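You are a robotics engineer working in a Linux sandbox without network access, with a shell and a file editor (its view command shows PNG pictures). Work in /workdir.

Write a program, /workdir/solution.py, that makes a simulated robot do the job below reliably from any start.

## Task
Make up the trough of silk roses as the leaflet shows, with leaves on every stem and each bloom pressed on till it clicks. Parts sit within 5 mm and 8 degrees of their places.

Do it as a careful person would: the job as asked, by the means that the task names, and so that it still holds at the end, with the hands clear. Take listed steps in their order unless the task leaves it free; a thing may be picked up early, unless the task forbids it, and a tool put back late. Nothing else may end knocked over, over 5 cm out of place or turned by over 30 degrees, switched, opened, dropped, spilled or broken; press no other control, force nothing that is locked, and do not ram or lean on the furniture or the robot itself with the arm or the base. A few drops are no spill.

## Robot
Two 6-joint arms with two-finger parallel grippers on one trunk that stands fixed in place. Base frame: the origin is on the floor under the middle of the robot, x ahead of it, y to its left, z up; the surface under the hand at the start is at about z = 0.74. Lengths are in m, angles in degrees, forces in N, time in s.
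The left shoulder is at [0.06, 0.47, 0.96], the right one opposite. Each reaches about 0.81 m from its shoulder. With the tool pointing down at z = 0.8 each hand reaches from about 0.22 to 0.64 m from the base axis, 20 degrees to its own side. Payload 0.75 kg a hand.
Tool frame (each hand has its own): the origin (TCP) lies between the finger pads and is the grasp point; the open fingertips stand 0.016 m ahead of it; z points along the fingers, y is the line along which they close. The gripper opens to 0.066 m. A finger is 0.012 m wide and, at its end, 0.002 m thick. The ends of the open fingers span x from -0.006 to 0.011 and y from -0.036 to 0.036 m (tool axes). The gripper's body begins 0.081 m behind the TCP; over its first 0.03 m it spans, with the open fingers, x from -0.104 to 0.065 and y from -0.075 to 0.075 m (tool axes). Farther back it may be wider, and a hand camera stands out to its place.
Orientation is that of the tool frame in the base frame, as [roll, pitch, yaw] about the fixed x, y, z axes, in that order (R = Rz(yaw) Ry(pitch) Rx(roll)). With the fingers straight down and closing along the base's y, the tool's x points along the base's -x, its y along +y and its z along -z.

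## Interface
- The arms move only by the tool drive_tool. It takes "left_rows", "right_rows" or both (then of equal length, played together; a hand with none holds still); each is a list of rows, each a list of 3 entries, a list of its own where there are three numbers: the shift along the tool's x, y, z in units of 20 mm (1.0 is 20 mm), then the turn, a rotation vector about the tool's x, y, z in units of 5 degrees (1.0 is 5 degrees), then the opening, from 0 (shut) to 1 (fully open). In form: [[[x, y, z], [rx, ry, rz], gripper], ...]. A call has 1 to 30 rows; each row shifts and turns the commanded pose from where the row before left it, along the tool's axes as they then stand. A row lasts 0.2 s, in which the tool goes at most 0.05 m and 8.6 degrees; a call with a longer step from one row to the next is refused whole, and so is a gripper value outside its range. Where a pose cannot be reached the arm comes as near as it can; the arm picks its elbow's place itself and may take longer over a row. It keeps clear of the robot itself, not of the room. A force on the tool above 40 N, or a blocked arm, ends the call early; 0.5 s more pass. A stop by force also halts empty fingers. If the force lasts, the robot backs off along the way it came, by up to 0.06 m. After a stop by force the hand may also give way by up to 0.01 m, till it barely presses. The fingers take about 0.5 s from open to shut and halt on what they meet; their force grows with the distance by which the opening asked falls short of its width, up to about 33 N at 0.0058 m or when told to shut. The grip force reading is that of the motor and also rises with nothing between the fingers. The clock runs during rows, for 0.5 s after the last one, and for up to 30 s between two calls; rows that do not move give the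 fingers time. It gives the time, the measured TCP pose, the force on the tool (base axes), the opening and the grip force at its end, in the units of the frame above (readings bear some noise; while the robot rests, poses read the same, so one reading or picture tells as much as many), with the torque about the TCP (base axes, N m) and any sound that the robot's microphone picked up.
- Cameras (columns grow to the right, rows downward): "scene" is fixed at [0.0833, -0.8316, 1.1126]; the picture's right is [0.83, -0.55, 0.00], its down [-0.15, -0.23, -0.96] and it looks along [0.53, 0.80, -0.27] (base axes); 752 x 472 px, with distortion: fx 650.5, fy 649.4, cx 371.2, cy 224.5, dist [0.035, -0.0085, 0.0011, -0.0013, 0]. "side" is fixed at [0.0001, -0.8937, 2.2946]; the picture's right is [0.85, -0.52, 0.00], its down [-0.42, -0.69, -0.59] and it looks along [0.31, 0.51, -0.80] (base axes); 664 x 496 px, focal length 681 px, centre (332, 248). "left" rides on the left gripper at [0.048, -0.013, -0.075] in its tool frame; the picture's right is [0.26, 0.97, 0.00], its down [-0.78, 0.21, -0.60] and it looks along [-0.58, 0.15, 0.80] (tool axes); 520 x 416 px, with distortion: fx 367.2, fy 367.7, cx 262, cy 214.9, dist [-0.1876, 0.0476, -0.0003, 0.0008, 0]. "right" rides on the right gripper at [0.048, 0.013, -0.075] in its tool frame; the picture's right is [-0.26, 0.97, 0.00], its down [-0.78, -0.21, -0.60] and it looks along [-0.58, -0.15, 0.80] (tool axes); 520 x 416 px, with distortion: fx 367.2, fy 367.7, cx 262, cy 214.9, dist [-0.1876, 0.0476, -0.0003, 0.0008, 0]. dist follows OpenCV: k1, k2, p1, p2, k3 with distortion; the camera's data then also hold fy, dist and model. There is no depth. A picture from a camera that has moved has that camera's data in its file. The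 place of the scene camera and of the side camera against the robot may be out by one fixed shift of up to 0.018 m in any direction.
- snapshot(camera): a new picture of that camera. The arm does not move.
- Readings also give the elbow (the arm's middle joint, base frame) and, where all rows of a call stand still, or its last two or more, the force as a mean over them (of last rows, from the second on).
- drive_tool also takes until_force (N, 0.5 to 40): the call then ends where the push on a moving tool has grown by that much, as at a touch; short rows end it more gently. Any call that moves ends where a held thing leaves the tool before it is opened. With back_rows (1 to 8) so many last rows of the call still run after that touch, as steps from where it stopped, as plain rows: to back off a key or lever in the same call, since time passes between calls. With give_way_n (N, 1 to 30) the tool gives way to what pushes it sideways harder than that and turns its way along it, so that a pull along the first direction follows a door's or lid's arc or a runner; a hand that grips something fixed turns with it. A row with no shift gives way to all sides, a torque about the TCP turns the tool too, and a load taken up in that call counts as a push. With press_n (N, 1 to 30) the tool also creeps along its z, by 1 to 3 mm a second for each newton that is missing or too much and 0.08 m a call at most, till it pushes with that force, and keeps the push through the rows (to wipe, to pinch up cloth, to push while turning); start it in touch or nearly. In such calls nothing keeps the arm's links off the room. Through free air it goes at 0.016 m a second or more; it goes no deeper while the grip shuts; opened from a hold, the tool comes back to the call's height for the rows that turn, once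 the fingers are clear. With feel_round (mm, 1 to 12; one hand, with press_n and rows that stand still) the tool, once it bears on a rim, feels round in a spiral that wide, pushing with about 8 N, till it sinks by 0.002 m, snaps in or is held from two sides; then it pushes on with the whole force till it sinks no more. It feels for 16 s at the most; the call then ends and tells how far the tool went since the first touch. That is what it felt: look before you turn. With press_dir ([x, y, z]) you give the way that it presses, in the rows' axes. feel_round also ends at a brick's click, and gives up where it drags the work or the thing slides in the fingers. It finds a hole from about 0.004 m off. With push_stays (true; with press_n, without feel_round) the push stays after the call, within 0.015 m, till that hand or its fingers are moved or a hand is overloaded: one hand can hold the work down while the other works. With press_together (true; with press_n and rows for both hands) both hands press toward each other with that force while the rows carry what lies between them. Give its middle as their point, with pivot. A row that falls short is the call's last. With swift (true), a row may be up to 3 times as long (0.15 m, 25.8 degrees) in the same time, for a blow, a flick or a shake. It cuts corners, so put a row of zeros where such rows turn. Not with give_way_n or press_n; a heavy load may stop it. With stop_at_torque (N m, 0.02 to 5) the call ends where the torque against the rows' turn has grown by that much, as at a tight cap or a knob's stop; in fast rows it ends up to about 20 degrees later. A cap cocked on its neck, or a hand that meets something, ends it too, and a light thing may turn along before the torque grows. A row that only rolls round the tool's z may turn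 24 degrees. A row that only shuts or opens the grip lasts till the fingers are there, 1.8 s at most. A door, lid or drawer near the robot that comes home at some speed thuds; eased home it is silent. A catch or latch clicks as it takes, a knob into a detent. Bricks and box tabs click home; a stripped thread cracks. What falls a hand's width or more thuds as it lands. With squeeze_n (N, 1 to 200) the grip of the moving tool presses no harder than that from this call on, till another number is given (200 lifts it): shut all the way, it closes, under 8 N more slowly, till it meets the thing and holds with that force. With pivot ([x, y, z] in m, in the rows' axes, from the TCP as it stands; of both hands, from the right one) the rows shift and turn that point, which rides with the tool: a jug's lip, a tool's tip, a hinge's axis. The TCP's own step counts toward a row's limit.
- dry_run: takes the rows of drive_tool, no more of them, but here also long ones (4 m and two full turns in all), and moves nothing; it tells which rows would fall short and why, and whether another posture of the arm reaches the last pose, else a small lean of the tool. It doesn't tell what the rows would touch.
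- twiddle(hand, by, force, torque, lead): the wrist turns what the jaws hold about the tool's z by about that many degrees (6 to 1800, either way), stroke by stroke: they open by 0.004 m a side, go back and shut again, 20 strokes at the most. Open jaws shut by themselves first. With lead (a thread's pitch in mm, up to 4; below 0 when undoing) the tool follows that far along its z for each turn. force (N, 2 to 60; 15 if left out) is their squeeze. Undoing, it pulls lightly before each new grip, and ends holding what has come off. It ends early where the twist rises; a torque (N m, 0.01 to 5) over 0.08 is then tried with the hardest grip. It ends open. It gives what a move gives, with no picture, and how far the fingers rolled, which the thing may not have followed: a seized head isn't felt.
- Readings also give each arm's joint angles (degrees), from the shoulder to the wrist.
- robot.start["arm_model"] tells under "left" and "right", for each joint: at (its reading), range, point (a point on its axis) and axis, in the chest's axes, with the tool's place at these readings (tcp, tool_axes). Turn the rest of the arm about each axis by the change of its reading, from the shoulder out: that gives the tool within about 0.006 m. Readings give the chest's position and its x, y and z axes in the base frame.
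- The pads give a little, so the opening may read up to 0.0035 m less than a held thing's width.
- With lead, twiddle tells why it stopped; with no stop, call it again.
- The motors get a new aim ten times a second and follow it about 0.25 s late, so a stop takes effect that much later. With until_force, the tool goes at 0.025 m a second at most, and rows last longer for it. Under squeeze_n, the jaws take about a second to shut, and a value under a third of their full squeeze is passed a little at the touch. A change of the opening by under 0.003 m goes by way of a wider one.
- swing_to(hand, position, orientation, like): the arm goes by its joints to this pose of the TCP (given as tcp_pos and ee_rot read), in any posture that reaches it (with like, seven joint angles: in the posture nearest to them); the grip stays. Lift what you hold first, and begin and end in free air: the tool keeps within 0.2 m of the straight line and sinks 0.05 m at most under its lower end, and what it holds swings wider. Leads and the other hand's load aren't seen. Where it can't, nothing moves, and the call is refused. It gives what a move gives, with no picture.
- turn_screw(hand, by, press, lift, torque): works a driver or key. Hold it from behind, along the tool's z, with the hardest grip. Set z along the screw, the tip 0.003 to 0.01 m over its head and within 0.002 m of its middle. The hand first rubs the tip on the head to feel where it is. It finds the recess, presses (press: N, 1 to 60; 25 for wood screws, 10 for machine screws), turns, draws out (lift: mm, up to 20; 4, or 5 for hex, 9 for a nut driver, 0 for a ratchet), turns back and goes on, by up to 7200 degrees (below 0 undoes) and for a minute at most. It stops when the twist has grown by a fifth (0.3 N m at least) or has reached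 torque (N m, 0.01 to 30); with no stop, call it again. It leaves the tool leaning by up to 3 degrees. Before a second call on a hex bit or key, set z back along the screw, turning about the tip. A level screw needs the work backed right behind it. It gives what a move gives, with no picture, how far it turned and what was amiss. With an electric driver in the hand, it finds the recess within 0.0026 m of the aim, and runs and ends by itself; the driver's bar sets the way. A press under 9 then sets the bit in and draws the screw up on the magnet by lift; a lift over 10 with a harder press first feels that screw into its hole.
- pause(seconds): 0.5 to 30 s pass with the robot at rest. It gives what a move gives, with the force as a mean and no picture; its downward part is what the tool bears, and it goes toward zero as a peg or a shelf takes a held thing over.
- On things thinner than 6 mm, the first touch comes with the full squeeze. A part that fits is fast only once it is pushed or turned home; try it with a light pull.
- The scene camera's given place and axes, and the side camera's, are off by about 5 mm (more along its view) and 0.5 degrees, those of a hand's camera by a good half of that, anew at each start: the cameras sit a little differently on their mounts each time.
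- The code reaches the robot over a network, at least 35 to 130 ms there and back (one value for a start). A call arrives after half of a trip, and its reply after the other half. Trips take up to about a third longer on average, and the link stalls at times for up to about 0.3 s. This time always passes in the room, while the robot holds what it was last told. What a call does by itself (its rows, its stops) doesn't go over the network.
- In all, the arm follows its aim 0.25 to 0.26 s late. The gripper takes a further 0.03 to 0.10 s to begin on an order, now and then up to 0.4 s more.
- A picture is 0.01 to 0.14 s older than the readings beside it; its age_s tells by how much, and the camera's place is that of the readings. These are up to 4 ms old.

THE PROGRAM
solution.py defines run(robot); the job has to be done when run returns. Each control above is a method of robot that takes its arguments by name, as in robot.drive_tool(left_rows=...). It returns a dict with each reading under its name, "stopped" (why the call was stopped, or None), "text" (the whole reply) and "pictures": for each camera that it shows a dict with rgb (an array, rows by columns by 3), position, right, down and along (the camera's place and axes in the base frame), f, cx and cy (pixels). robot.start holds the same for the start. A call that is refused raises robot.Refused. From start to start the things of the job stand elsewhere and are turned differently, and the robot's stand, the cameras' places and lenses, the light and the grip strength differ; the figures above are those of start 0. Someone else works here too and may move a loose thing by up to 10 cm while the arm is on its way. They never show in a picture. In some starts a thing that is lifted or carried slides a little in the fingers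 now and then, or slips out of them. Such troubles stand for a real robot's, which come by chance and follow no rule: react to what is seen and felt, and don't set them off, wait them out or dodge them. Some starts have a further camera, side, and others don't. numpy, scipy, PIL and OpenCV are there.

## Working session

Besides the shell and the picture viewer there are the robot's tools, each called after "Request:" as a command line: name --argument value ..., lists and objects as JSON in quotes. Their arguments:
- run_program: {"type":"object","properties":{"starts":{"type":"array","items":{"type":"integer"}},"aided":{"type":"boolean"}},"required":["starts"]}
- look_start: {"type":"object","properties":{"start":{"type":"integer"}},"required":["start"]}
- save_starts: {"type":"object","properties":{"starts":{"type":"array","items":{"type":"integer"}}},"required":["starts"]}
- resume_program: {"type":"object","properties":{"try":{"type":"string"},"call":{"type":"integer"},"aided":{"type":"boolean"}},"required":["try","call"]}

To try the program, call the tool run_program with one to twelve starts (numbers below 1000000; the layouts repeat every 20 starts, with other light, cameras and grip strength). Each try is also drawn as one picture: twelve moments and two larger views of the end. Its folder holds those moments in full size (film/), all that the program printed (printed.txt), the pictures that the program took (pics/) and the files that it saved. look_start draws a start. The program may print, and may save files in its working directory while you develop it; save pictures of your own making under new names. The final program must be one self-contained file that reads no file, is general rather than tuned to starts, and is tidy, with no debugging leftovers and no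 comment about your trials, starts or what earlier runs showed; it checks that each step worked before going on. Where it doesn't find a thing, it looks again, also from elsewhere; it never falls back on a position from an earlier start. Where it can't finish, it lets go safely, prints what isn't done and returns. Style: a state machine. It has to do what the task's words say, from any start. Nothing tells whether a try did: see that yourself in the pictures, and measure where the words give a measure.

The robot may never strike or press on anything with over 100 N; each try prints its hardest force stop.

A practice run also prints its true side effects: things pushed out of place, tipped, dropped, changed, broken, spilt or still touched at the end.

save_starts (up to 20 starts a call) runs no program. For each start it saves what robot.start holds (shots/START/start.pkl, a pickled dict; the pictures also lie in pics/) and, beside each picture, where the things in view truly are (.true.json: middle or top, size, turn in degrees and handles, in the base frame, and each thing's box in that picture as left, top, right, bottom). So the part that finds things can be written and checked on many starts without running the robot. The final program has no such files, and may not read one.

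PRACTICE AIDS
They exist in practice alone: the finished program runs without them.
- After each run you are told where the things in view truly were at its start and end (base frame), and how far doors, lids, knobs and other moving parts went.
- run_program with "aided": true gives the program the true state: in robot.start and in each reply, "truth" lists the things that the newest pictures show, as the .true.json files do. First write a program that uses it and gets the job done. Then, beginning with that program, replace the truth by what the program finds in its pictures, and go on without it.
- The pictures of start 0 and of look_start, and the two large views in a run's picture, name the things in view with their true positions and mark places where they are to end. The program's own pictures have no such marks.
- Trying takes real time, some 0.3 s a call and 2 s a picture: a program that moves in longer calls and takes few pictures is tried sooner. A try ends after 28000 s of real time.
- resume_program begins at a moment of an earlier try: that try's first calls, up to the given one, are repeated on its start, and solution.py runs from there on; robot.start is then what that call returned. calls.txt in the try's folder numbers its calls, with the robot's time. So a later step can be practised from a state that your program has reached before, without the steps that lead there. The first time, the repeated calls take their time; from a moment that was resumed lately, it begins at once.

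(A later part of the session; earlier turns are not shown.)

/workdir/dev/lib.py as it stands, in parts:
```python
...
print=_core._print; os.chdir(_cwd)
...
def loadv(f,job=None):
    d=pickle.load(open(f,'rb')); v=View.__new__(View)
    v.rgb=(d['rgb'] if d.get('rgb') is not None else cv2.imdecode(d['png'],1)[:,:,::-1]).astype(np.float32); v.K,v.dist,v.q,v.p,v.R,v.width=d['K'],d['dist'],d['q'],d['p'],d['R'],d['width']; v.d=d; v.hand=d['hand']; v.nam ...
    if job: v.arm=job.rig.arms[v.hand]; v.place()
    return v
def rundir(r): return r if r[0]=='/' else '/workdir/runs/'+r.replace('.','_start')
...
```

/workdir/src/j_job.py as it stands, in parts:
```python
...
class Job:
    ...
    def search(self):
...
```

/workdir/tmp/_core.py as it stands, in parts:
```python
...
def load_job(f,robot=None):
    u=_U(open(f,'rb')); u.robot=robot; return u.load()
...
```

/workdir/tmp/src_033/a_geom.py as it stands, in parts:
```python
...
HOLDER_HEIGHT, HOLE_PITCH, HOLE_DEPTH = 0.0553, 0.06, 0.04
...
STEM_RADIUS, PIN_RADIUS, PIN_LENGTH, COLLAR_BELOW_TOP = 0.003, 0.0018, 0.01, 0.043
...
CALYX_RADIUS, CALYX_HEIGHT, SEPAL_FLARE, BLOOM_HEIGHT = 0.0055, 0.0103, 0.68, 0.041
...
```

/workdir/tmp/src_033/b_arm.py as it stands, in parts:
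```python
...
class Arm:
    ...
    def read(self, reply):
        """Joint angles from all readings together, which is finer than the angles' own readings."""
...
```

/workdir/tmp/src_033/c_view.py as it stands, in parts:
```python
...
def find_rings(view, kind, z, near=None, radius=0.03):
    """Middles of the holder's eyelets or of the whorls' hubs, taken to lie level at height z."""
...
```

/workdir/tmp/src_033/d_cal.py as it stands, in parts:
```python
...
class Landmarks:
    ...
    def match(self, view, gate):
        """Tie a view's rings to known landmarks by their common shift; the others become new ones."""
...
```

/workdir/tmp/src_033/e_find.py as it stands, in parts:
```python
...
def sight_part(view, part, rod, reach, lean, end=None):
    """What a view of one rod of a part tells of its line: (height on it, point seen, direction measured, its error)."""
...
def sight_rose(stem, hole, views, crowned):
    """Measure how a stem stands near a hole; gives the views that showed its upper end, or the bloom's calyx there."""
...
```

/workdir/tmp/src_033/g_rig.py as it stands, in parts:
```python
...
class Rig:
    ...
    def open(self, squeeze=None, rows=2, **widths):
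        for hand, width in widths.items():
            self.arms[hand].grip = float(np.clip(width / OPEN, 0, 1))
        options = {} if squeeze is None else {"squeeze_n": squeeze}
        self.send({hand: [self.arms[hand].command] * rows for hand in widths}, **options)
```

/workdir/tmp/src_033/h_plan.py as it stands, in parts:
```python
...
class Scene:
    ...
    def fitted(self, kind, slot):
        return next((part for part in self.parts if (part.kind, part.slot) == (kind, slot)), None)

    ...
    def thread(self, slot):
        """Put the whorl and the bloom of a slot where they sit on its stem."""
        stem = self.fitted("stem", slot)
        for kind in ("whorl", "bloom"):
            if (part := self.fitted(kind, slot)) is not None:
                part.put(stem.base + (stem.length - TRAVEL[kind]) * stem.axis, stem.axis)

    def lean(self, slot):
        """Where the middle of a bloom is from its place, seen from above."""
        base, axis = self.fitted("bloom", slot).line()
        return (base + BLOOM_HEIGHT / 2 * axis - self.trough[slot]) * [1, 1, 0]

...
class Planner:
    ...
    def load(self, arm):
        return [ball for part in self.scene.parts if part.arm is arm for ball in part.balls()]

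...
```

```bash
cd /workdir; cat src/g_rig.py src/d_cal.py; sed -n 120,340p src/h_plan.py
```

```text
# ---------------------------------------------------------------- motion

FAST, SLOW = 0.04, 0.008    # m a row
STRETCHED = 7 * DEG


def eased(length):
    """Shares of a way that is `length` full rows long, starting and ending gently."""
    n = int(np.ceil(length))
    ramp = 2 if length > 3 else 1 if length > 0.5 else 0
    k = np.arange(max(n, 1) + ramp)
    speed = np.minimum(np.minimum(k + 1, k[::-1] + 1), ramp + 1)
    return np.cumsum(speed) / speed.sum()


def corners(way):
    """The postures of a way by the joints, with a short leg of its own wherever the wrist passes its stretched pose."""
    found = [way[0]]
    for a, b in zip(way, way[1:]):
        if a[4] * b[4] < 0:
            middle = a + (b - a) * a[4] / (a[4] - b[4])
            found += [np.r_[middle[:4], np.sign(q[4]) * STRETCHED, middle[5]] for q in (a, b)]
        found.append(b)
    return found


class Trouble(Exception):
    """A step did not go as planned."""


class Rig:
    """Both arms and their cameras."""

    def __init__(self, robot):
        self.robot = robot
        self.arms = {hand: Arm(robot.start, hand) for hand in HANDS}
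        self.sounds = []

    def take(self, reply):
        for arm in self.arms.values():
            arm.read(reply)
        return self.listen(reply)

    def listen(self, reply):
        self.sounds += [line for line in reply["text"].split("\n") if line.startswith("heard")]
        return reply

    def heard(self, *words):
        return any(word in sound for sound in self.sounds for word in words)

    def look(self, hand):
        return View(self.arms[hand], self.listen(self.robot.snapshot(camera=hand))["pictures"][hand])

    def anchor(self, hand, q=None):
        """Rows are steps from the commanded pose; a swing, on the spot if need be, makes that pose known."""
        arm = self.arms[hand]
        q = arm.q if q is None else q
        command = q + arm.lead(q, np.zeros(6))
        p, R = arm.chain(command)[:2]
        angles = Rotation.from_matrix(R).as_euler("xyz", degrees=True)
        self.take(self.robot.swing_to(hand=hand, position=p.tolist(), orientation=angles.tolist(),
                                      like=np.insert(q / DEG, 2, 0).tolist()))
        arm.aim(command)

    def sweep(self, hand, goal, q=None):
        """Postures on the way by the joints to another posture."""
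        arm = self.arms[hand]
        q = arm.q if q is None else q
        poses = [arm.chain(q + share * (goal - q))[:2] for share in np.linspace(0, 1, 7)]
        rows = sum(max(np.linalg.norm(b[0] - a[0]) / FAST, np.linalg.norm(rotvec(a[1].T @ b[1])) / (7 * DEG))
                   for a, b in zip(poses, poses[1:]))
        return [q + share * (goal - q) for share in eased(rows)]

    def send(self, commands, **options):
        """Drive through joint commands, splitting steps that are too long for a row."""
        count = max(map(len, commands.values()))
        rows = {hand: [] for hand in commands}
        for k in range(count):
            steps = {h: (self.arms[h].command, c[min(k, len(c) - 1)]) for h, c in commands.items()}
            parts = 1
            for hand, (_, goal) in steps.items():
                (p0, R0), (p, R) = self.arms[hand].commanded, self.arms[hand].chain(goal)[:2]
                need = max(np.linalg.norm(p - p0) / 0.048, np.linalg.norm(rotvec(R0.T @ R)) / (8.2 * DEG))
                parts = max(parts, int(np.ceil(need)))
            for hand, (first, goal) in steps.items():
                rows[hand] += self.arms[hand].rows(np.linspace(first, goal, parts + 1)[1:])
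        for k in range(0, len(rows[hand]), 30):
            reply = self.take(self.robot.drive_tool(**{h + "_rows": r[k:k + 30] for h, r in rows.items()}, **options))
            if reply["stopped"] or "out of reach" in reply["text"]:
                for hand in commands:
                    self.arms[hand].aim(self.arms[hand].q)
                raise Trouble(reply["stopped"] or "out of reach")

    def play(self, paths, free=True, wrist=True):
        """Follow lists of postures, then leave each command in the middle of its joint's friction."""
        commands, senses, before = {}, {}, {}
        for hand, postures in paths.items():
            arm = self.arms[hand]
            led, senses[hand] = arm.commands(postures)
            commands[hand] = np.array(led + [led[-1], led[-1], postures[-1] + arm.lead(postures[-1], np.zeros(6))])
            if not wrist:
                commands[hand][:, 3:] = arm.command[3:]
            before[hand] = arm.q
        self.send(commands)
        if free:
            for hand in paths:
                self.arms[hand].learn(before[hand], commands[hand][-2], senses[hand])

    def move(self, speed=FAST, free=True, **ways):
        """Go straight from pose to pose; two hands keep in step."""
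        paths = {hand: [self.arms[hand].q] for hand in ways}
        for goals in zip(*ways.values()):
            starts = [self.arms[hand].pose(paths[hand][-1]) for hand in ways]
            legs = [(p - p0, rotvec(R0.T @ R)) for (p0, R0), (p, R) in zip(starts, goals)]
            for share in eased((np.linalg.norm(legs, axis=2) / [speed, 7 * DEG]).max()):
                for hand, (p0, R0), (shift, turn) in zip(ways, starts, legs):
                    q, short = self.arms[hand].solve(p0 + share * shift, R0 @ rot(share * turn), paths[hand][-1])
                    if short > 0.002:
                        raise Trouble(f"the {hand} arm can't reach {np.round(p0 + shift, 3)}")
                    paths[hand].append(q)
        self.play({hand: path[1:] for hand, path in paths.items()}, free)

    def inch(self, speed, free, point, **poses):
        """Bring a point of each tool to where some poses near by have it; the wrist, which sticks, stays still."""
        paths = {}
        for hand, pose in poses.items():
            arm = self.arms[hand]
            start, goal = (p + R @ point for p, R in (arm.pose(), pose))
            shares = eased(np.linalg.norm(goal - start) / speed)
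            paths[hand] = [arm.shifted(point, start + share * (goal - start)) for share in shares]
        self.play(paths, free, wrist=False)

    def follow(self, hand, way):
        """Go by the joints through the corners of a way. Rows can't pass the stretched wrist; a swing can."""
        path = []
        for a, b in zip(way, way[1:]):
            if a[4] * b[4] > 0:
                path += self.sweep(hand, b, a)
            else:
                if path:
                    self.play({hand: path})
                path = []
                self.anchor(hand, b)
        self.play({hand: path})
        if np.abs(self.arms[hand].q - way[-1]).max() > 20 * DEG:
            self.anchor(hand, way[-1])

    def home_in(self, tolerance, point, **poses):
        """Inch on until a point of each tool is really where some poses have it."""
        for _ in range(3):
            now = {hand: self.arms[hand].pose() for hand in poses}
            misses = [now[hand][0] - p + (now[hand][1] - R) @ point for hand, (p, R) in poses.items()]
            if np.linalg.norm(np.multiply(misses, [1, 1, 0.5]), axis=1).max() < tolerance:
                break
            self.inch(SLOW, True, point, **poses)
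            tolerance *= 1.25

    def settle(self, tolerance, point=np.zeros(3), **poses):
        self.move(SLOW, **{hand: [pose] for hand, pose in poses.items()})
        self.home_in(tolerance, point, **poses)

    def open(self, squeeze=None, rows=2, **widths):
        for hand, width in widths.items():
            self.arms[hand].grip = float(np.clip(width / OPEN, 0, 1))
        options = {} if squeeze is None else {"squeeze_n": squeeze}
        self.send({hand: [self.arms[hand].command] * rows for hand in widths}, **options)


# ---------------------------------------------------------------- calibration

# Three straight outline edges of a finger, as (tool x, outward from the pad, tool z) at both ends.
FINGER_EDGES = 0.001 * np.array([[[8.5, 3.63, 12.76], [15.52, 17.86, -21.03]],
                                 [[7.4, 0.13, 15.48], [-0.04, -0.02, 15.18]],
                                 [[-3.0, 0.38, 11.58], [-21.16, 5.43, -39.47]]])
RING_HEIGHT = {"eyelet": HOLDER_HEIGHT, "hub": WHORL_HEIGHT}


def finger_points(width):
    along = np.linspace(0, 1, 14)[:, None]
    edge = FINGER_EDGES[:, :1] + along * (FINGER_EDGES[:, 1:] - FINGER_EDGES[:, :1]) + [0, width / 2, 0]
    return np.stack([edge, edge * [1, -1, 1]])


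def fit_mount(arm, views):
    """Find the camera's seat on the hand from the open fingers' outline; gives its information matrix."""
    view = views[0]
    image = cv2.GaussianBlur(np.max([v.rgb.mean(2) for v in views], 0), (0, 0), 0.7)
    points, free = finger_points(view.width), np.r_[CAM_SHIFT, CAM_TURN]

    def project(x, e):
        return view.pixels((x - arm.mount[0] - e[:3]) @ rot(e[3:]) @ arm.mount[1])

    e = np.zeros(6)
    for span in (30, 15, 8, 4, 3):
        u = project(points, e)
        normal = unit(np.gradient(u, axis=2))[..., ::-1] * [1, -1]
        inside = project(points.mean((1, 2), keepdims=True) * [1, 1, 0], e)
        normal *= np.sign(((u - inside) * normal).sum(-1))[:, :, :1, None]
        steps = np.arange(-span, span + 0.01, 0.25)
        line = u[..., None, :] + normal[..., None, :] * steps[:, None]
        dark, light = (at_pixels(image, line + s * normal[..., None, :]) for s in (-1, 1))
        rise = (light - dark) * (dark < 130)
        share = np.maximum(rise - 0.6 * rise.max(-1, keepdims=True), 0) + 1e-9
        offset = (share * steps).sum(-1) / share.sum(-1)
        seen = (rise.max(-1) > 25) & (u > 4).all(-1) & (u < np.array(image.shape[::-1]) - 5).all(-1)
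        J = np.stack([((project(points, e + 1e-6 * d) - u) * normal).sum(-1)[seen] for d in np.eye(6)], -1) / 1e-6
        step = np.zeros(6)
        for _ in range(8):
            trust = 1 / (1 + ((offset[seen] - J @ step) / (span / 5)) ** 2)
            information = (J.T * trust) @ J
            prior = np.diag(ERROR_SPREAD[free] ** -2)
            step = np.linalg.solve(information + prior, (J.T * trust) @ offset[seen] - prior @ e)
        e += step
    arm.error[free] = e
    return e, information + prior


class Landmarks:
    """Rings seen from many postures; adjusts their places and the arms' errors together."""

    def __init__(self, arms, board):
        self.arms, self.board = arms, board
        self.kinds, self.places, self.sightings, self.mounts = [], [], [], {}

    def note(self, view, index, point):
        self.sightings.append((view, index, unit((point - view.p) @ view.R)))

    def match(self, view, gate):
        """Tie a view's rings to known landmarks by their common shift; the others become new ones."""
        found, known = self.rings_in(view), range(len(self.places))

        def pairs(shift):
            return [(i, k) for i, (kind, point) in enumerate(found) for k in known
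                    if self.kinds[k] == kind and np.hypot(*(self.places[k] - point - shift)[:2]) < min(gate, 0.012)]

        shifts = [self.places[k] - point for _, point in found for k in known]
        shifts = [s for s in shifts if np.hypot(*s[:2]) < gate] + [np.zeros(3)]
        shift = max(shifts, key=lambda s: len(pairs(s)) - np.hypot(*s[:2]) / 0.03)
        tied = dict(pairs(shift))
        for i, (kind, point) in enumerate(found):
            if i not in tied and all(np.hypot(*(self.places[k] - point - shift)[:2]) > 0.025 for k in known):
                tied[i] = len(self.places)
                self.kinds.append(kind)
                self.places.append(point + shift)
            if i in tied:
                self.note(view, tied[i], point)

    def equations(self):
        """Misses in pixels of all sightings, and their slopes by each unknown."""
        n = len(ERROR_SPREAD)
        J = np.zeros((len(self.sightings), 3, 2 * n + 1 + 3 * len(self.places)))
        miss, slopes = np.zeros((len(self.sightings), 3)), {}
        for row, (view, k, ray) in enumerate(self.sightings):
            arm = view.arm
            if view not in slopes:
                view.place()
                _, R, points, axes = arm.true_chain(view.q)
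                turn = np.vstack([axes, np.zeros((3, 3)), R.T, np.zeros((3, 3)), np.eye(3)[:2]])
                about = np.vstack([points, [view.p] * 9, points[[1, 1]]])
                shift = cross(turn, view.p - about)
                shift[CAM_SHIFT], shift[FOOT_SHIFT] = R.T, np.eye(3)
                slopes[view] = shift, turn
            shift, turn = slopes[view]
            sight = self.places[k] - view.p
            across = (np.eye(3) - np.outer(ray, ray)) @ view.R.T * view.K[0, 0] / np.linalg.norm(sight)
            miss[row] = across @ sight
            first = n * HANDS.index(arm.hand)
            J[row, :, first:first + n] = -across @ (shift + cross(turn, sight)).T
            J[row, :, 2 * n + 1 + 3 * k:2 * n + 4 + 3 * k] = across
        return miss, J

    def adjust(self, rounds, scale):
        """Gauss-Newton steps; gives the misses before the last one."""
        n = len(ERROR_SPREAD)
        for _ in range(rounds):
            miss, J = self.equations()
            size = np.linalg.norm(miss, axis=1)
            trust = 1 / np.sqrt(1 + (size / scale) ** 2) / 0.3
            A, b = (J * trust[:, None, None]).reshape(-1, J.shape[2]), (miss * trust[:, None]).ravel()
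            H, g = A.T @ A, A.T @ b
            for i, hand in enumerate(HANDS):
                prior, mean, own = np.diag(ERROR_SPREAD ** -2), np.zeros(n), slice(i * n, i * n + n)
                mean[6:12], prior[6:12, 6:12] = self.mounts[hand]
                H[own, own] += prior
                g[own] += prior @ (self.arms[hand].error - mean)
            H[2 * n:, 2 * n:] += np.eye(len(H) - 2 * n) / 0.1 ** 2
            for k, (kind, place) in enumerate(zip(self.kinds, self.places)):
                level = np.zeros(len(H))
                level[[2 * n, 2 * n + 3 + 3 * k]] = np.array([-1, 1]) / 0.0003
                H += np.outer(level, level)
                g += level * (place[2] - self.board - RING_HEIGHT[kind]) / 0.0003
            step = -np.linalg.solve(H, g)
            for i, hand in enumerate(HANDS):
                self.arms[hand].error += step[i * n:i * n + n]
            self.board += step[2 * n]
            self.places = list(np.reshape(self.places, (-1, 3)) + step[2 * n + 1:].reshape(-1, 3))
        return size

    def rings_in(self, view):
        view.place()
        return [(kind, c) for kind, height in RING_HEIGHT.items()
                for c in find_rings(view, kind, self.board + height)]

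    def calibrate(self, views):
        """Begin with the views that show all six eyelets, which can't be mistaken. True if all sightings then agree."""
        for arm in self.arms.values():
            arm.error[:] = 0
            self.mounts[arm.hand] = fit_mount(arm, [v for v in views if v.arm is arm])
        rows = {view: sorted((c for kind, c in self.rings_in(view) if kind == "eyelet"), key=lambda c: c[1])
                for view in views}
        whole = [view for view, row in rows.items()
                 if len(row) == 6 and np.abs(np.linalg.norm(np.diff(row, axis=0), axis=1) - HOLE_PITCH).max() < 0.015]
        if not whole:
            return False
        self.kinds, self.places = ["eyelet"] * 6, list(np.mean([rows[view] for view in whole], 0))
        for view in whole:
            for k, point in enumerate(rows[view]):
                self.note(view, k, point)
        self.adjust(5, 100)
        for view in sorted((view for view in views if view not in whole), key=lambda view: -len(rows[view])):
            self.match(view, 0.028)
            self.adjust(2, 5)
        self.adjust(3, 2)
        self.kinds, self.places, self.sightings = [], [], []
        for view in views:
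            self.match(view, 0.005)
        misses = self.adjust(5, 0.7) if self.sightings else []
        good = [view.arm.hand for (view, _, _), miss in zip(self.sightings, misses) if miss < 0.7]
        return len(good) > 0.75 * len(misses) and min(map(good.count, HANDS)) >= 30


        skipped = {id(thing) for thing in skip}
        found = [self.stands] + [part.balls() for part in self.parts if part.arm is None and id(part) not in skipped]
        boxes = (self.trough, (0.188, 0.034), -0.017, 0.014), (self.holes, (0.175, 0.02), 0, 0.012)
        for holes, half, top, radius in boxes:
            if holes is not None and id(holes) not in skipped:
                x, y = (np.linspace(radius - h, h - radius, int(h / 0.009) + 1) for h in half)
                cells = np.vstack([grid(x, y, top - z).reshape(-1, 3) for z in (0.8 * radius, 0.036)])
                found.append(placed(np.c_[cells, np.full(len(cells), radius)], *row_frame(holes)))
        return np.vstack(found)


class Planner:
    """Chooses postures and ways that keep the arms clear of everything."""

    def __init__(self, rig, scene):
        self.rig, self.scene = rig, scene

    def load(self, arm):
        return [ball for part in self.scene.parts if part.arm is arm for ball in part.balls()]

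    def other_arm(self, hand):
        arm = self.rig.arms[OTHER[hand]]
        return arm.balls(arm.q, arm.width, self.load(arm))

    def gaps(self, balls, obstacles):
        nearest = (cdist(balls[:, :3], obstacles[:, :3]) - obstacles[:, 3]).min(1)
        return np.minimum(nearest, balls[:, 2] - self.scene.board) - balls[:, 3]

    def room(self, hand):
        """How near a hand and its load are to anything else."""
        arm, obstacles = self.rig.arms[hand], np.vstack([self.scene.balls(), self.other_arm(hand)])
        return self.gaps(arm.balls(arm.q, arm.width, self.load(arm)), obstacles).min()

    def rate(self, arm, poses, width, obstacles):
        """What it costs to work through some poses, and the postures for them."""
        postures, best = [arm.postures(*pose) for pose in poses], (np.inf, None)
        for first in postures[0] if all(postures) else []:
            way = np.array([min(some, key=lambda q: np.abs(q - first).max()) for some in postures])
            elbow, twist, wrist = np.abs(way + arm.error[ZERO])[:, 2:5].T / DEG
            cost = ((max(0, 26 - wrist.min()) / 10) ** 2 + (twist.max() / 130) ** 4
                    + (max(0, 50 - elbow.min()) / 14) ** 2 + np.abs(first - arm.q).max() / 6)
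            if cost < best[0] and wrist.min() > 8 and np.ptp(way, axis=0).max() < 60 * DEG:
                gaps = np.min([self.gaps(arm.balls(q, width), obstacles) for q in way], 0)
                if gaps.min() > -0.003:
                    best = min(best, (cost + 3 * np.exp(-gaps / 0.004).sum(), way), key=lambda b: b[0])
        return best

    def best(self, hand, options, width, obstacles):
        """The best of some (cost, what, poses)."""
        best = NO_CHOICE
        for cost, what, poses in sorted(options, key=lambda option: option[0]):
            if cost >= best.cost:
                break
            extra, postures = self.rate(self.rig.arms[hand], poses, width, obstacles)
            if cost + extra < best.cost:
                best = Choice(cost + extra, what, postures)
        return best

    def spins(self, hand, place):
        ahead = self.rig.arms[hand].azimuth(place)
        return [((turn / 70) ** 2, ahead + turn) for turn in range(-70, 71, 7)]

    def holder_grip(self, hand):
        """Where a hand takes its end of the holder, in the holder's frame."""
        scene, options = self.scene, []
        for offset in (0.15, 0.135, 0.12, 0.1):
            for dip in (60, 66, 72, 80):
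                hold = np.array([SIDE[hand] * offset, 0, 0.002]), tool_axes(90 + 90 * SIDE[hand], dip)
                start, end = on_row(hold, scene.holes), on_row(hold, scene.trough)
                poses = [raised(start, 0.07), start, raised(end, 0.055), end]
                options.append((8 * (0.15 - offset) + (dip - 60) / 30, hold, poses))
        return self.best(hand, options, HOLDER_OPENING, scene.balls([scene.holes, scene.trough]))

    def pick(self, hand, part, grip, dip):
        """How to turn the hand to take a part; beside the board it may reach as much lower as the part lies."""
        spins = self.spins(hand, part.base)
        if part.fallen:
            slants = [(abs(upright_frame(part.axis)[2] @ heading(spin + 90)), spin) for spin in range(0, 360, 10)]
            spins = [(7 * slant, spin) for slant, spin in slants if slant < 0.51]
        base = part.base + max(self.scene.board - (part.balls() @ [0, 0, 1, -1]).min(), 0) * UP * part.fallen
        grasps = [(cost, spin, tool_for(hold_of(part, grip, dip), base, part.axis, spin)) for cost, spin in spins]
        options = [(cost, spin, [lookout(part, pose), backed(pose, 0.025), pose, raised(pose, 0.05)])
                   for cost, spin, pose in grasps]
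        return self.best(hand, options, grip.opening, self.scene.balls([part]))

    def fit(self, hand, kind, slot, grip, hold):
        """How to turn the hand to put a held part on its seat."""
        mouth, options = self.scene.mouth(kind, slot), []
        for cost, spin in self.spins(hand, mouth):
            pose = tool_for(hold, mouth, UP, spin)
            home = raised(pose, -TRAVEL[kind])
            options.append((cost, spin, [raised(pose, HOVER), pose, home, backed(home, 0.025), backed(home)]))
        return self.best(hand, options, grip.opening, self.scene.balls([self.scene.fitted("stem", slot)]))

    def fetch(self, parts, slot):
        """Which part to take for a seat, with which hand, grip, dip and spin, and the state that follows."""
        kind, best = parts[0].kind, NO_CHOICE
        direct, giving, taking = (FALLEN_GRIPS if parts[0].fallen else GRIPS)[kind]
        ways = [(k / 3 + self.fit(hand, kind, slot, direct, hold_of(parts[0], direct, dip)).cost,
                 hand, direct, dip, "approach") for hand in HANDS for k, dip in enumerate(direct.dips)]
        for hand in HANDS if giving else ():
            onward = 4 + self.fit(OTHER[hand], kind, slot, taking, hold_of(parts[0], taking, taking.dips[0])).cost
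            ways += [(onward + k / 4, hand, giving, dip, "hand_over") for k, dip in enumerate(giving.dips)]
        if parts[0].axis[2] < -0.5:
            turning = TURNING[kind]
            ways = [(k, hand, turning, dip, "put_down") for hand in HANDS for k, dip in enumerate(turning.dips)]
        for cost, hand, grip, dip, then in sorted(ways, key=lambda way: way[0]):
            for part in parts if cost < best.cost else ():
                pick = self.pick(hand, part, grip, dip)
                if cost + pick.cost < best.cost:
                    best = Choice(cost + pick.cost, (part, hand, grip, dip, pick.what, then), pick.postures)
        return best

    def meeting(self, part, slot):
        """Where the holding hand offers a part, and the dip and spin with which the other takes it."""
        giver, grip, best = part.arm, GRIPS[part.kind].taking, NO_CHOICE
        taker, obstacles = OTHER[giver.hand], self.scene.balls()
        dips = [(k / 4 + self.fit(taker, part.kind, slot, grip, hold_of(part, grip, dip)).cost, dip)
                for k, dip in enumerate(grip.dips)]
        height = self.scene.board + (0.11 if part.kind == "stem" else 0.2)
        for place in ([0.42, 0, height], [0.38, 0, height], [0.42, 0, height + 0.05]):
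            for spin in SIDE[taker] * np.array([70, 85]):
                cost, postures = self.rate(giver, [tool_for((part.base, part.axis), place, UP, spin)], OPEN, obstacles)
                if cost < best.cost:
                    grasps = [(dip_cost, (dip, -spin), tool_for(hold_of(part, grip, dip), place, UP, -spin))
                              for dip_cost, dip in dips]
                    take = self.best(taker, [(c, what, [backed(pose), pose]) for c, what, pose in grasps], grip.opening,
                                     np.vstack([obstacles, giver.balls(postures[0], giver.width)]))
                    if cost + take.cost < best.cost:
                        best = Choice(cost + take.cost, (*take.what, take.postures), postures)
        return best

    def parking(self, part):
        """Where and how the held part can be put down on the board, best in one of its resting poses."""
        hand, obstacles, options = part.arm.hand, self.scene.balls(), []
        places = grid(np.array([0.47, 0.43]), SIDE[hand] * np.arange(0.36, -0.05, -0.08), 0).reshape(-1, 3)
        for place, (rank, tilt), fall in product(places, enumerate(PARKING_TILTS[part.kind]), (0.001, 0.02)):
            for azimuth in part.arm.azimuth(place) + np.arange(0, 360, 45) if tilt else [0]:
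                axis = tilted(tilt, azimuth)
                balls = placed(part.shape, place, upright_frame(axis))
                base = place + (self.scene.board - (balls @ [0, 0, 1, -1]).min()) * UP
                if (room := gap(balls + np.r_[base - place, 0], obstacles)) > 0.01:
                    spin = 0 if tilt else part.arm.azimuth(place)
                    pose = raised(tool_for((part.base, part.axis), base, axis, spin), fall)
                    cost = 3 * rank + 500 * fall + 0.05 / room
                    options.append((cost, pose, [raised(pose, 0.05), pose, backed(pose)]))
        return self.best(hand, options, part.grip.opening, obstacles)

    def outlook(self, hand, target, elevation, bearings=(), slot=None, keep_off=()):
        """A posture whose camera has a free view of a target (in a slot), best at right angles to some bearings."""
        arm, options = self.rig.arms[hand], []
        other = np.vstack([self.other_arm(hand), np.reshape(keep_off, (-1, 4))])
        others = [part for part in self.scene.parts if part.arm is None and (slot is None or part.slot != slot)]
        greens = np.vstack([FAR_AWAY, *(part.balls() for part in others)])
        screens = np.vstack([greens, other[np.linalg.norm(other[:, :3] - target, axis=1) > 0.04]])
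        for azimuth in arm.azimuth(target) + np.arange(-64, 65, 8):
            for distance, tilt in ((0.18, 28), (0.22, 28), (0.2, 40), (0.26, 28)):
                R = tool_axes(azimuth, elevation + tilt)
                p = target - distance * tool_axes(azimuth, elevation)[:, 2] - R @ (arm.mount[0] * [1, 0, 1])
                sight = unit(target - p - R @ arm.mount[0])
                before = gap(chain_of_balls(target - 0.02 * sight, target - 0.12 * sight, 0, 0.008), screens)
                behind = gap(chain_of_balls(target, target + 0.16 * sight, 0, 0.008), greens)
                cost = (8 * (distance - 0.18) + 8 * np.exp(-max(before, 0) / 0.007) + 3 * np.exp(-max(behind, 0) / 0.01)
                        + sum(4 * np.cos((azimuth - taken) * DEG) ** 4 for taken in bearings))
                options.append((cost, None, [(p, R)]))
        return self.best(hand, options, OPEN, np.vstack([self.scene.balls(), other + [0, 0, 0, ARMS_APART + 0.003]]))

    def route(self, hand, goal):
        """Postures to pass on a safe way to a goal, or None."""
        arm = self.rig.arms[hand]
        width, load = max(arm.width, arm.grip * OPEN), self.load(arm)
        obstacles = np.vstack([self.scene.balls(), self.other_arm(hand)])
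        ends = [(arm.pose(q)[0], self.gaps(arm.balls(q, width, load), obstacles).min()) for q in (arm.q, goal)]
        legs = {}

        def slack(a, b):
            """Room to spare along a leg; near the ends of the way less room is asked."""
            key = (a.tobytes(), b.tobytes())
            if key not in legs:
                legs[key] = np.inf
                for q in np.linspace(a, b, int(np.abs(b - a) @ [0.7, 0.7, 0.5, 0.15, 0.3, 0.1] / 0.02) + 2):
                    asked = min(0.022, *(room + 0.15 * np.linalg.norm(arm.pose(q)[0] - p) for p, room in ends)) - 0.003
                    legs[key] = min(legs[key], self.gaps(arm.balls(q, width, load), obstacles).min() - asked)
                    if legs[key] < 0:
                        break
            return legs[key]

        def asides(q):
            p, R = arm.pose(q)
            back = -heading(bearing(R[:, 2]))
            shifts = ((0.06, 0), (0.04, 0.07), (0.13, 0.03), (0, 0.08), (0.12, 0.12), (0.2, 0.06))
            reached = (arm.postures(p + up * UP + out * back, R) for up, out in shifts)
            nearest = (min(some, key=lambda r: np.abs(r - q).max()) for some in reached if some)
            return [[]] + [[r] for r in nearest if abs(r[4]) > STRETCHED]

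        def length(way):
            return sum(np.abs(b - a) @ [1, 1, 0.7, 0.15, 0.3, 0.1] + 0.2 for a, b in zip(way, way[1:]))

        ways = [corners([arm.q, *first, *middle, *last, goal])
                for first in asides(arm.q) for last in asides(goal) for middle in ([], [REST])]
        for way in sorted(ways, key=length):
            if min(room for _, room in ends[1:]) > -0.002 and all(slack(a, b) >= 0 for a, b in zip(way, way[1:])):
                return way
        return None

    def travel(self, hand, postures):
        """Go to the first of the postures for some work; the other arm, if it is empty, makes room for way and work."""
        if postures is None:
            raise Trouble(f"no posture of the {hand} arm fits")
        way, other = self.route(hand, postures[0]), OTHER[hand]
        room = min(gap(self.rig.arms[hand].balls(q, OPEN), self.other_arm(hand)) for q in postures)
        if (way is None or room < ARMS_APART) and not self.load(self.rig.arms[other]):
            if (aside := self.route(other, REST)) is not None:
                self.rig.follow(other, aside)
                way = self.route(hand, postures[0])
        if way is None:
            raise Trouble(f"no free way for the {hand} arm")
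        self.rig.follow(hand, way)
```

```bash
cd /workdir/dev; cat > h1.py <<'E'
from lib import *
run='024.118'
fs=sorted(glob.glob(rundir(run)+'/v_*.pkl'))
v=loadv(fs[-1])
T=v.d['truth']; print(type(T))
for t in (T['things'] if isinstance(T,dict) else T): print(t)
E
python h1.py; tail -60 /workdir/runs/024_start118/log.txt | cut -c1-220; cat /workdir/src/a_geom.py | sed -n 1,60p
```

```text
<class 'list'>
{'name': 'stoneware trough', 'centre': [0.58, 0.01, 0.778], 'size': [0.376, 0.068, 0.058], 'yaw': -90.0, 'tilt': 0, 'foot_top_z': [0.749, 0.807]}
{'name': 'green stem holder', 'centre': [0.579, 0.011, 0.796], 'size': [0.35, 0.04, 0.055], 'yaw': -90.0, 'tilt': 0, 'foot_top_z': [0.769, 0.824]}
{'name': 'short stem', 'centre': [0.58, 0.16, 0.853], 'size': [0.011, 0.011, 0.139], 'yaw': -94.0, 'tilt': 1, 'foot_top_z': [0.784, 0.923]}
{'name': 'leaf whorl', 'centre': [0.577, 0.042, 0.949], 'size': [0.053, 0.053, 0.018], 'yaw': -138.0, 'tilt': 0, 'foot_top_z': [0.94, 0.958]}
{'name': 'medium stem', 'centre': [0.578, 0.1, 0.868], 'size': [0.011, 0.011, 0.169], 'yaw': -100.0, 'tilt': 1, 'foot_top_z': [0.784, 0.953]}
{'name': 'leaf whorl', 'centre': [0.58, 0.16, 0.889], 'size': [0.053, 0.053, 0.018], 'yaw': -120.0, 'tilt': 1, 'foot_top_z': [0.879, 0.899]}
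{'name': 'long stem', 'centre': [0.578, 0.042, 0.883], 'size': [0.011, 0.011, 0.199], 'yaw': -110.0, 'tilt': 0, 'foot_top_z': [0.784, 0.983]}
{'name': 'leaf whorl', 'centre': [0.578, 0.099, 0.919], 'size': [0.053, 0.053, 0.018], 'yaw': -78.0, 'tilt': 1, 'foot_top_z': [0.909, 0.929]}
{'name': 'long stem', 'centre': [0.58, -0.021, 0.883], 'size': [0.011, 0.011, 0.199], 'yaw': -98.0, 'tilt': 1, 'foot_top_z': [0.784, 0.983]}
{'name': 'leaf whorl', 'centre': [0.58, -0.14, 0.889], 'size': [0.053, 0.053, 0.018], 'yaw': -9.0, 'tilt': 1, 'foot_top_z': [0.879, 0.899]}
{'name': 'medium stem', 'centre': [0.579, -0.08, 0.868], 'size': [0.011, 0.011, 0.169], 'yaw': 117.0, 'tilt': 1, 'foot_top_z': [0.784, 0.953]}
{'name': 'leaf whorl', 'centre': [0.579, -0.08, 0.919], 'size': [0.053, 0.053, 0.018], 'yaw': -1.0, 'tilt': 1, 'foot_top_z': [0.91, 0.928]}
{'name': 'short stem', 'centre': [0.58, -0.139, 0.853], 'size': [0.011, 0.011, 0.139], 'yaw': -171.0, 'tilt': 1, 'foot_top_z': [0.784, 0.923]}
{'name': 'leaf whorl', 'centre': [0.581, -0.022, 0.949], 'size': [0.053, 0.053, 0.018], 'yaw': 177.0, 'tilt': 1, 'foot_top_z': [0.939, 0.959]}
{'name': 'cream rose bloom', 'centre': [0.582, -0.14, 0.935], 'size': [0.048, 0.052, 0.041], 'yaw': -92.0, 'tilt': 1, 'foot_top_z': [0.913, 0.956]}
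{'name': 'red rose bloom', 'centre': [0.576, 0.098, 0.965], 'size': [0.048, 0.052, 0.041], 'yaw': 84.0, 'tilt': 1, 'foot_top_z': [0.943, 0.986]}
903 verify->straighten t=1650 cpu 0.4 bloom 4 views 2 top off [-5.4  4.4 -0.1] foot [-1.2  0.1] bias [0. 0.] true-est [ 0.1  0.9 -0.7] tilt 2/2.3 | no truth
907 straighten->release t=1672 cpu 0.7 w 0.0112 hold [-0.3  0.  -0.5] dip -12.0 
915 release->verify t=1680 cpu 0.1 
922 verify->choose t=1688 cpu 0.2 bloom 4 views 3 top off [-0.8 -0.4 -0. ] foot [-0.5  0.4] bias [0. 0.] true-est [-0.3  0.9 -0.8] tilt 0/0.3 | no truth
926 choose->verify t=1688 cpu 0.0 
926 verify->straighten t=1694 cpu 0.4 bloom 5 views 2 top off [ 1.4 -3.  -0.1] foot [-1.   0.2] bias [0. 0.] true-est [ 0.   1.  -0.7] tilt 2/1.9 | true-est [2.4 0.2 1.3] tilt 2/1.9
930 straighten->release t=1713 cpu 0.8 w 0.0108 hold [ 0.7  0.  -0.5] dip -12.1 
937 release->verify t=1719 cpu 0.1 
943 verify->straighten t=1728 cpu 0.4 bloom 5 views 3 top off [-3.3  2.3 -0.1] foot [-0.8  0.4] bias [0. 0.] true-est [-0.2  0.7 -0.7] tilt 1/1.5 | true-est [0.5 0.5 1.3] tilt 1/1.5
947 straighten->release t=1745 cpu 0.9 w 0.0112 hold [ 0.1  0.  -0. ] dip -12.0 
953 release->verify t=1752 cpu 0.1 
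960 verify->choose t=1761 cpu 0.4 bloom 5 views 3 top off [ 1.2 -0.6 -0. ] foot [ 0.2 -0.2] bias [0. 0.] true-est [-0.6  1.2 -0.8] tilt 1/0.5 | true-est [0.7 0.5 1.2] tilt 1/0.5
964 choose->verify t=1761 cpu 0.0 
964 verify->choose t=1769 cpu 0.5 bloom 0 views 2 top off [ 1.3 -1.2 -0. ] foot [-0.3  0.1] bias [0. 0.] true-est [-0.   0.3 -0.8] tilt 1/1.0 | no truth
968 choose->verify t=1769 cpu 0.0 
968 verify->straighten t=1773 cpu 0.4 bloom 1 views 2 top off [-1.3 -3.6 -0. ] foot [-1.   0.3] bias [0. 0.] true-est [-0.6  0.3 -0.7] tilt 2/1.5 | true-est [-1.5  0.8  1.3] tilt 2/1.5
972 straighten->release t=1796 cpu 2.5 w 0.0112 hold [ 0.5  0.  -0.4] dip -12.1 
980 release->verify t=1804 cpu 0.1 
987 verify->straighten t=1811 cpu 0.3 bloom 1 views 3 top off [-3.5 -2.5 -0.1] foot [-0.4 -0.3] bias [0. 0.] true-est [-1.   1.1 -0.7] tilt 2/1.4 | true-est [-2.   0.5  1.3] tilt 2/1.4
991 straighten->release t=1826 cpu 0.4 w 0.0112 hold [ 0.3  0.  -0.3] dip -12.0 
997 release->verify t=1833 cpu 0.1 
1003 verify->straighten t=1840 cpu 0.4 bloom 1 views 3 top off [-4.1 -2.8 -0.1] foot [-0.4 -0.2] bias [1.1 0.8] true-est [-0.7  1.2 -0.7] tilt 2/1.7 | true-est [-2.3  0.9  1.3] tilt 2/1.7
1007 straighten->release t=1855 cpu 0.4 w 0.0112 hold [ 1.   0.  -0.2] dip -12.0 
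1013 release->verify t=1865 cpu 0.1 
1021 verify->choose t=1872 cpu 0.4 bloom 1 views 3 top off [-1.4 -2.7 -0. ] foot [-0.1 -0.3] bias [0. 0.] true-est [-1.1  1.2 -0.8] tilt 1/1.1 | true-est [-1.2  0.7  1.3] tilt 1/1.1
1025 choose->verify t=1872 cpu 0.0 
1025 verify->choose t=1879 cpu 0.4 bloom 2 views 2 top off [-1.7  1.3 -0. ] foot [-1.   0.8] bias [0. 0.] true-est [-0.5  0.9 -0.8] tilt 0/0.3 | no truth
1029 choose->verify t=1879 cpu 0.0 
1029 verify->straighten t=1883 cpu 0.3 bloom 3 views 2 top off [-3.4 -4.4 -0.1] foot [-0.7  0. ] bias [0. 0.] true-est [-0.9  0.8 -0.7] tilt 2/1.7 | no truth
1033 straighten->release t=1902 cpu 0.6 w 0.01 hold [-1.1  0.  -0.1] dip -11.9 
1040 release->verify t=1910 cpu 0.1 
1047 verify->straighten t=1918 cpu 0.3 bloom 3 views 3 top off [-5.7 -4.7 -0.1] foot [-0.6 -0.5] bias [0. 0.] true-est [-0.   1.2 -0.7] tilt 2/2.1 | no truth
1051 straighten->release t=1934 cpu 0.3 w 0.0104 hold [-1.   0.   0.6] dip -12.0 
1057 release->verify t=1940 cpu 0.1 
1063 verify->straighten t=1949 cpu 0.3 bloom 3 views 3 top off [-4.1 -4.1 -0.1] foot [-0.1 -0.1] bias [1.5 1.5] true-est [-1.   0.7 -0.7] tilt 2/1.8 | no truth
1067 straighten->release t=1964 cpu 0.3 w 0.0104 hold [ 1.8  0.  -1. ] dip -12.1 
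1073 release->verify t=1973 cpu 0.1 
1081 verify->choose t=1981 cpu 0.2 bloom 3 views 3 top off [ 1.6 -3.1 -0. ] foot [ 0.1 -0.4] bias [0. 0.] true-est [-0.6  0.5 -0.7] tilt 1/1.0 | no truth
1085 choose->verify t=1981 cpu 0.0 
1085 verify->choose t=1987 cpu 0.2 bloom 4 views 2 top off [ 0.4 -1.5 -0. ] foot [-0.1  0.3] bias [0. 0.] true-est [-1.   0.4 -0.8] tilt 1/0.7 | no truth
1089 choose->verify t=1987 cpu 0.0 
1089 verify->choose t=1991 cpu 0.2 bloom 5 views 2 top off [ 1.3 -0.6 -0. ] foot [-0.5  0.2] bias [0. 0.] true-est [-0.2  1.  -0.8] tilt 1/1.0 | true-est [0.5 0.5 1.2] tilt 1/1.0
1093 choose->verify t=1991 cpu 0.0 
1093 verify->choose t=1998 cpu 0.3 bloom 0 views 2 top off [ 1.7 -1.5 -0. ] foot [-0.2 -0.3] bias [0. 0.] true-est [-0.2  0.7 -0.8] tilt 1/1.1 | no truth
1097 choose->verify t=1998 cpu 0.0 
1097 verify->choose t=2005 cpu 0.4 bloom 1 views 2 top off [-1.5 -2.6 -0. ] foot [-0.4  0.3] bias [0. 0.] true-est [-0.8  0.8 -0.8] tilt 1/1.2 | true-est [-2.1  0.7  1.3] tilt 1/1.2
1101 choose->verify t=2005 cpu 0.0 
1101 verify->choose t=2010 cpu 0.2 bloom 2 views 2 top off [-1.4  1.6 -0. ] foot [-0.7  0.9] bias [0. 0.] true-est [-0.8  0.7 -0.8] tilt 0/0.3 | no truth
1105 choose->verify t=2010 cpu 0.0 
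1105 verify->choose t=2015 cpu 0.3 bloom 3 views 2 top off [ 1.6 -3.  -0. ] foot [-0.5  0.4] bias [0. 0.] true-est [-0.3  0.  -0.8] tilt 1/1.3 | no truth
1109 choose->verify t=2015 cpu 0.0 
1109 verify->choose t=2022 cpu 0.4 bloom 4 views 2 top off [-0.3 -1.9 -0. ] foot [-0.5  0.2] bias [0. 0.] true-est [-0.6  0.6 -0.8] tilt 1/0.8 | no truth
1113 choose->verify t=2022 cpu 0.0 
1113 verify->choose t=2028 cpu 0.4 bloom 5 views 2 top off [ 0.4 -0.7 -0. ] foot [-0.9  0.2] bias [0. 0.] true-est [ 0.4  1.  -0.8] tilt 1/0.8 | true-est [1.5 0.6 1.2] tilt 1/0.8
1117 choose->finish t=2028 cpu 0.0 
1117 finish->report t=2036 cpu 0.2 
PRINT Done.
1120 report->None t=2036 cpu 0.0 
LEAN [ 1.8 -1.6] [-1.6 -2.8] [-1.4  1.6] [ 1.7 -3.2] [-0.2 -2. ] [ 0.6 -0.8]
END left 0 t 2035.8 wall 2617
"""Make up the trough of silk roses.

Job is the state machine:

    survey -> grip_holder -> seat_holder -> choose
    choose -> pick [-> hand_over] -> approach -> align -> press -> release -> let_go -> verify -> choose
    verify -> straighten -> let_go          where a finished rose leans
    choose -> finish -> report              when all is in place, or a step keeps failing

A state that fails leads to recover, which takes the step up again: from what the hands still hold, after
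put_back or put_down, or after a new search of the table. All places come from the pictures of the two hand
cameras, which the survey calibrates together with the arms.
"""
from collections import Counter, namedtuple
from contextlib import suppress
from functools import cache, cached_property
from itertools import product

import cv2
import numpy as np
from scipy.ndimage import map_coordinates, maximum_filter
from scipy.spatial.distance import cdist
from scipy.spatial.transform import Rotation

DEG = np.pi / 180
UP = np.array([0.0, 0.0, 1.0])
HANDS = ("left", "right")
OTHER = {"left": "right", "right": "left"}
SIDE = {"left": 1, "right": -1}

# Sizes of the kit's things, in m.
TROUGH_MOUTH, TROUGH_HEIGHT, TROUGH_FLOOR = (0.352, 0.042), 0.058, 0.02
HOLDER_HEIGHT, HOLE_PITCH, HOLE_DEPTH = 0.0553, 0.06, 0.04
STEM_LENGTH = {"short": 0.139, "medium": 0.169, "long": 0.199}
STEM_RADIUS, PIN_RADIUS, PIN_LENGTH, COLLAR_BELOW_TOP = 0.003, 0.0018, 0.01, 0.043
HUB_RADIUS, WHORL_HEIGHT = 0.006, 0.018
CALYX_RADIUS, CALYX_HEIGHT, SEPAL_FLARE, BLOOM_HEIGHT = 0.0055, 0.0103, 0.68, 0.041
RACK_FLOOR, PEG_HEIGHT = 0.004, 0.012


# ---------------------------------------------------------------- geometry

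def unit(v):
    v = np.asarray(v, float)
    return v / np.linalg.norm(v, axis=-1, keepdims=True)


def cross(a, b):
    return a[..., [1, 2, 0]] * b[..., [2, 0, 1]] - a[..., [2, 0, 1]] * b[..., [1, 2, 0]]


def rot(vector):
    return cv2.Rodrigues(np.asarray(vector, float))[0]


def rotvec(R):
    return Rotation.from_matrix(R).as_rotvec()


def orthonormal(M):
```

```bash
cd /workdir/dev; cat > h2.py <<'E'
from lib import *
import re
out=[]
for st in (118,119,121,124,127,128,129,131,132,134,135,137):
    run=f'024.{st}'; L=open(rundir(run)+'/log.txt').read().split('\n')
    rows=[(int(m.group(1)),m.group(2),m.group(3),l) for l in L if (m:=re.match(r'(\d+) (\w+)->(\w+) ',l))]
    vf=sorted(glob.glob(rundir(run)+'/v_*.pkl')); vn=[int(os.path.basename(f)[2:6]) for f in vf]
    for i,(n,s,nx,l) in enumerate(rows):
        m=re.search(r' bloom (\d) views (\d)',l)
        if s!='verify' or not m: continue
        slot,k=int(m.group(1)),int(m.group(2)); end=rows[i+1][0]
        fs=[f for f,c in zip(vf,vn) if c<=end][-k:]
        out.append(dict(st=st,n=n,slot=slot,files=fs,next=nx,prev=rows[i-1][1],line=l,state=rundir(run)+f'/s_{n:04d}_verify.pkl'))
pickle.dump(out,open('/workdir/tmp/h2.pkl','wb')); print(len(out))
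D=[]
for r in out:
    job=load_job(r['state']); vs=[loadv(f,job) for f in r['files']]; slot=r['slot']; S=job.scene
    T=sum([v.d['truth'] for v in vs],[])
    def near(word,z):
        c=[t for t in T if t['name'].endswith(word) and abs(t['centre'][1]-(.16-.06*slot))<.02 and abs(t['centre'][0]-.58)<.02]
        return np.array(c[-1]['centre']) if c else None
    r['stem'],r['whorl'],r['bloom']=near('stem',0),near('whorl',0),near('bloom',0)
    for w in('trough','holder'):
        c=[t for t in T if t['name'].endswith(w)]; r[w]=(np.array(c[-1]['centre']),c[-1]['yaw']) if c else None
    r['Strough'],r['Sholes']=S.trough,S.holes
    stem=S.fitted('stem',slot)
    sight_rose(stem,S.trough[slot],vs,True); S.thread(slot); r['lean']=S.lean(slot); r['axis']=stem.axis; r['base']=stem.base; r['length']=stem.length
    top=stem.length
    rods=[(STEM_RADIUS,HOLE_DEPTH+.003,top-.05),(STEM_RADIUS,top-.024,top-.011),(CALYX_RADIUS,top-PIN_LENGTH,top)]
    r['seen']=[[sight_part(v,stem,rod,.0025,.015) for rod in rods] for v in vs]
    r['cams']=[(v.hand,v.p,v.R,v.q) for v in vs]
    r['rings']=[find_rings(v,'eyelet',S.holes[:,2].mean(),S.holes.mean(0),.175) for v in vs]
pickle.dump(out,open('/workdir/tmp/h2.pkl','wb'))
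E
time python h2.py
```

```text
487
real	0m49.818s
user	0m40.381s
sys	0m7.294s
```

```bash
cd /workdir/dev; cat > h3.py <<'E'
import pickle,numpy as np
np.set_printoptions(precision=2,suppress=True,linewidth=200)
D=pickle.load(open('/workdir/tmp/h2.pkl','rb'))
def truelean(r):
    if r['stem'] is None or r['whorl'] is None or r['holder'] is None or r['trough'] is None: return None
    s=r['slot']; tr=r['trough'][0][:2]+[0,.15-.06*s]; ho=r['holder'][0][:2]+[0,.15-.06*s]
    z=np.array([.804,r['stem'][2],r['whorl'][2]]); P=np.array([ho,r['stem'][:2],r['whorl'][:2]])-tr; w=1/np.array([.6,.3,.35])
    A=np.c_[np.ones(3),z-.804]; c=np.linalg.lstsq(A*w[:,None],P*w[:,None],rcond=None)[0]
    return 1e3*(c[0]+c[1]*(r['whorl'][2]+.046-.804)),1e3*(P-A@c),1e3*(ho-tr),c[1]
if __name__=='__main__':
    G=[r for r in D if truelean(r)]
    print(len(G),'res',np.std([truelean(r)[1] for r in G],0))
    for st in sorted({r['st'] for r in D}):
        g=[r for r in G if r['st']==st]
        if not g: continue
        e=np.array([r['lean'][:2]*1e3-truelean(r)[0] for r in g])
        print(st,len(g),'err mean',e.mean(0),'sd',e.std(0),'holder off',np.mean([truelean(r)[2] for r in g],0),'est holder',((g[0]['Sholes']-g[0]['Strough'])[[0,5],:2]*1e3).ravel(),'trough est',((g[0]['Strough'][[0,5],:2]-g[0]['trough'][0][:2]-[[0,.15],[0,-.15]])*1e3).ravel())
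    e=np.array([r['lean'][:2]*1e3-truelean(r)[0] for r in G]); print('all',e.mean(0),e.std(0),np.percentile(np.linalg.norm(e,axis=1),[50,90,99]))
    for s in range(6):
        e=np.array([r['lean'][:2]*1e3-truelean(r)[0] for r in G if r['slot']==s]); print(s,len(e),e.mean(0),e.std(0))
E
python h3.py
```

```text
487 res [[0.37 0.33]
 [0.21 0.18]
 [0.16 0.14]]
118 42 err mean [ 0.55 -0.4 ] sd [1.89 1.04] holder off [-1.07  1.02] est holder [0.11 0.62 0.24 0.62] trough est [-0.34  0.12 -0.01  0.12]
119 69 err mean [-0.39 -0.11] sd [0.94 0.59] holder off [0.97 0.04] est holder [1.54 1.4  1.74 1.4 ] trough est [ 0.01  0.04 -0.1   0.04]
121 65 err mean [ 0.73 -0.05] sd [1.16 0.72] holder off [-0.15 -0.85] est holder [ 0.31 -0.42  1.04 -0.42] trough est [-0.12  0.13 -0.67  0.13]
124 43 err mean [ 0.71 -0.26] sd [1.2  0.49] holder off [-1.58  0.47] est holder [-0.5  -0.33  0.02 -0.33] trough est [1.98 4.03 1.99 4.03]
127 25 err mean [ 1.61 -0.02] sd [1.26 0.81] holder off [-0.08  1.  ] est holder [1.61 1.87 2.61 1.87] trough est [-0.58  0.14 -0.31  0.14]
128 25 err mean [0.99 0.9 ] sd [0.95 0.8 ] holder off [-0.6   0.12] est holder [-1.27 -1.13 -1.32 -1.13] trough est [-0.29 -0.3  -0.5  -0.3 ]
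129 35 err mean [-0.86 -0.12] sd [0.93 0.96] holder off [-0.86  1.94] est holder [-0.29  0.73  0.95  0.73] trough est [0.65 0.21 0.77 0.21]
131 35 err mean [ 0.68 -0.81] sd [1.56 0.88] holder off [ 0.06 -0.11] est holder [-0.81 -0.63 -0.84 -0.63] trough est [-0.14 -0.17 -0.27 -0.17]
132 28 err mean [-1.05 -0.16] sd [0.81 0.61] holder off [-0.89  0.96] est holder [ 0.11 -0.51  0.3  -0.51] trough est [ 0.11 -0.14 -0.14 -0.14]
134 43 err mean [ 1.74 -0.28] sd [0.98 0.64] holder off [-0.56  0.95] est holder [ 1.03 -0.34  0.74 -0.34] trough est [-0.38  0.14 -0.32  0.14]
135 47 err mean [ 1.24 -0.15] sd [0.64 0.6 ] holder off [-0.89  0.4 ] est holder [-0.61  1.47  0.71  1.47] trough est [-0.31  0.02 -0.3   0.02]
137 30 err mean [-0.47  0.12] sd [0.76 0.63] holder off [-1.97  1.97] est holder [-0.99 -0.04 -0.58 -0.04] trough est [-0.21 -0.14 -0.02 -0.14]
all [ 0.46 -0.14] [1.42 0.8 ] [1.28 2.41 3.54]
0 59 [ 0.52 -0.03] [1.41 0.73]
1 91 [ 0.68 -0.11] [1.26 0.85]
2 92 [ 0.23 -0.22] [1.3  0.79]
3 108 [ 0.34 -0.08] [1.12 0.72]
4 71 [ 0.49 -0.07] [1.37 0.74]
5 66 [ 0.59 -0.34] [2.08 0.92]
```

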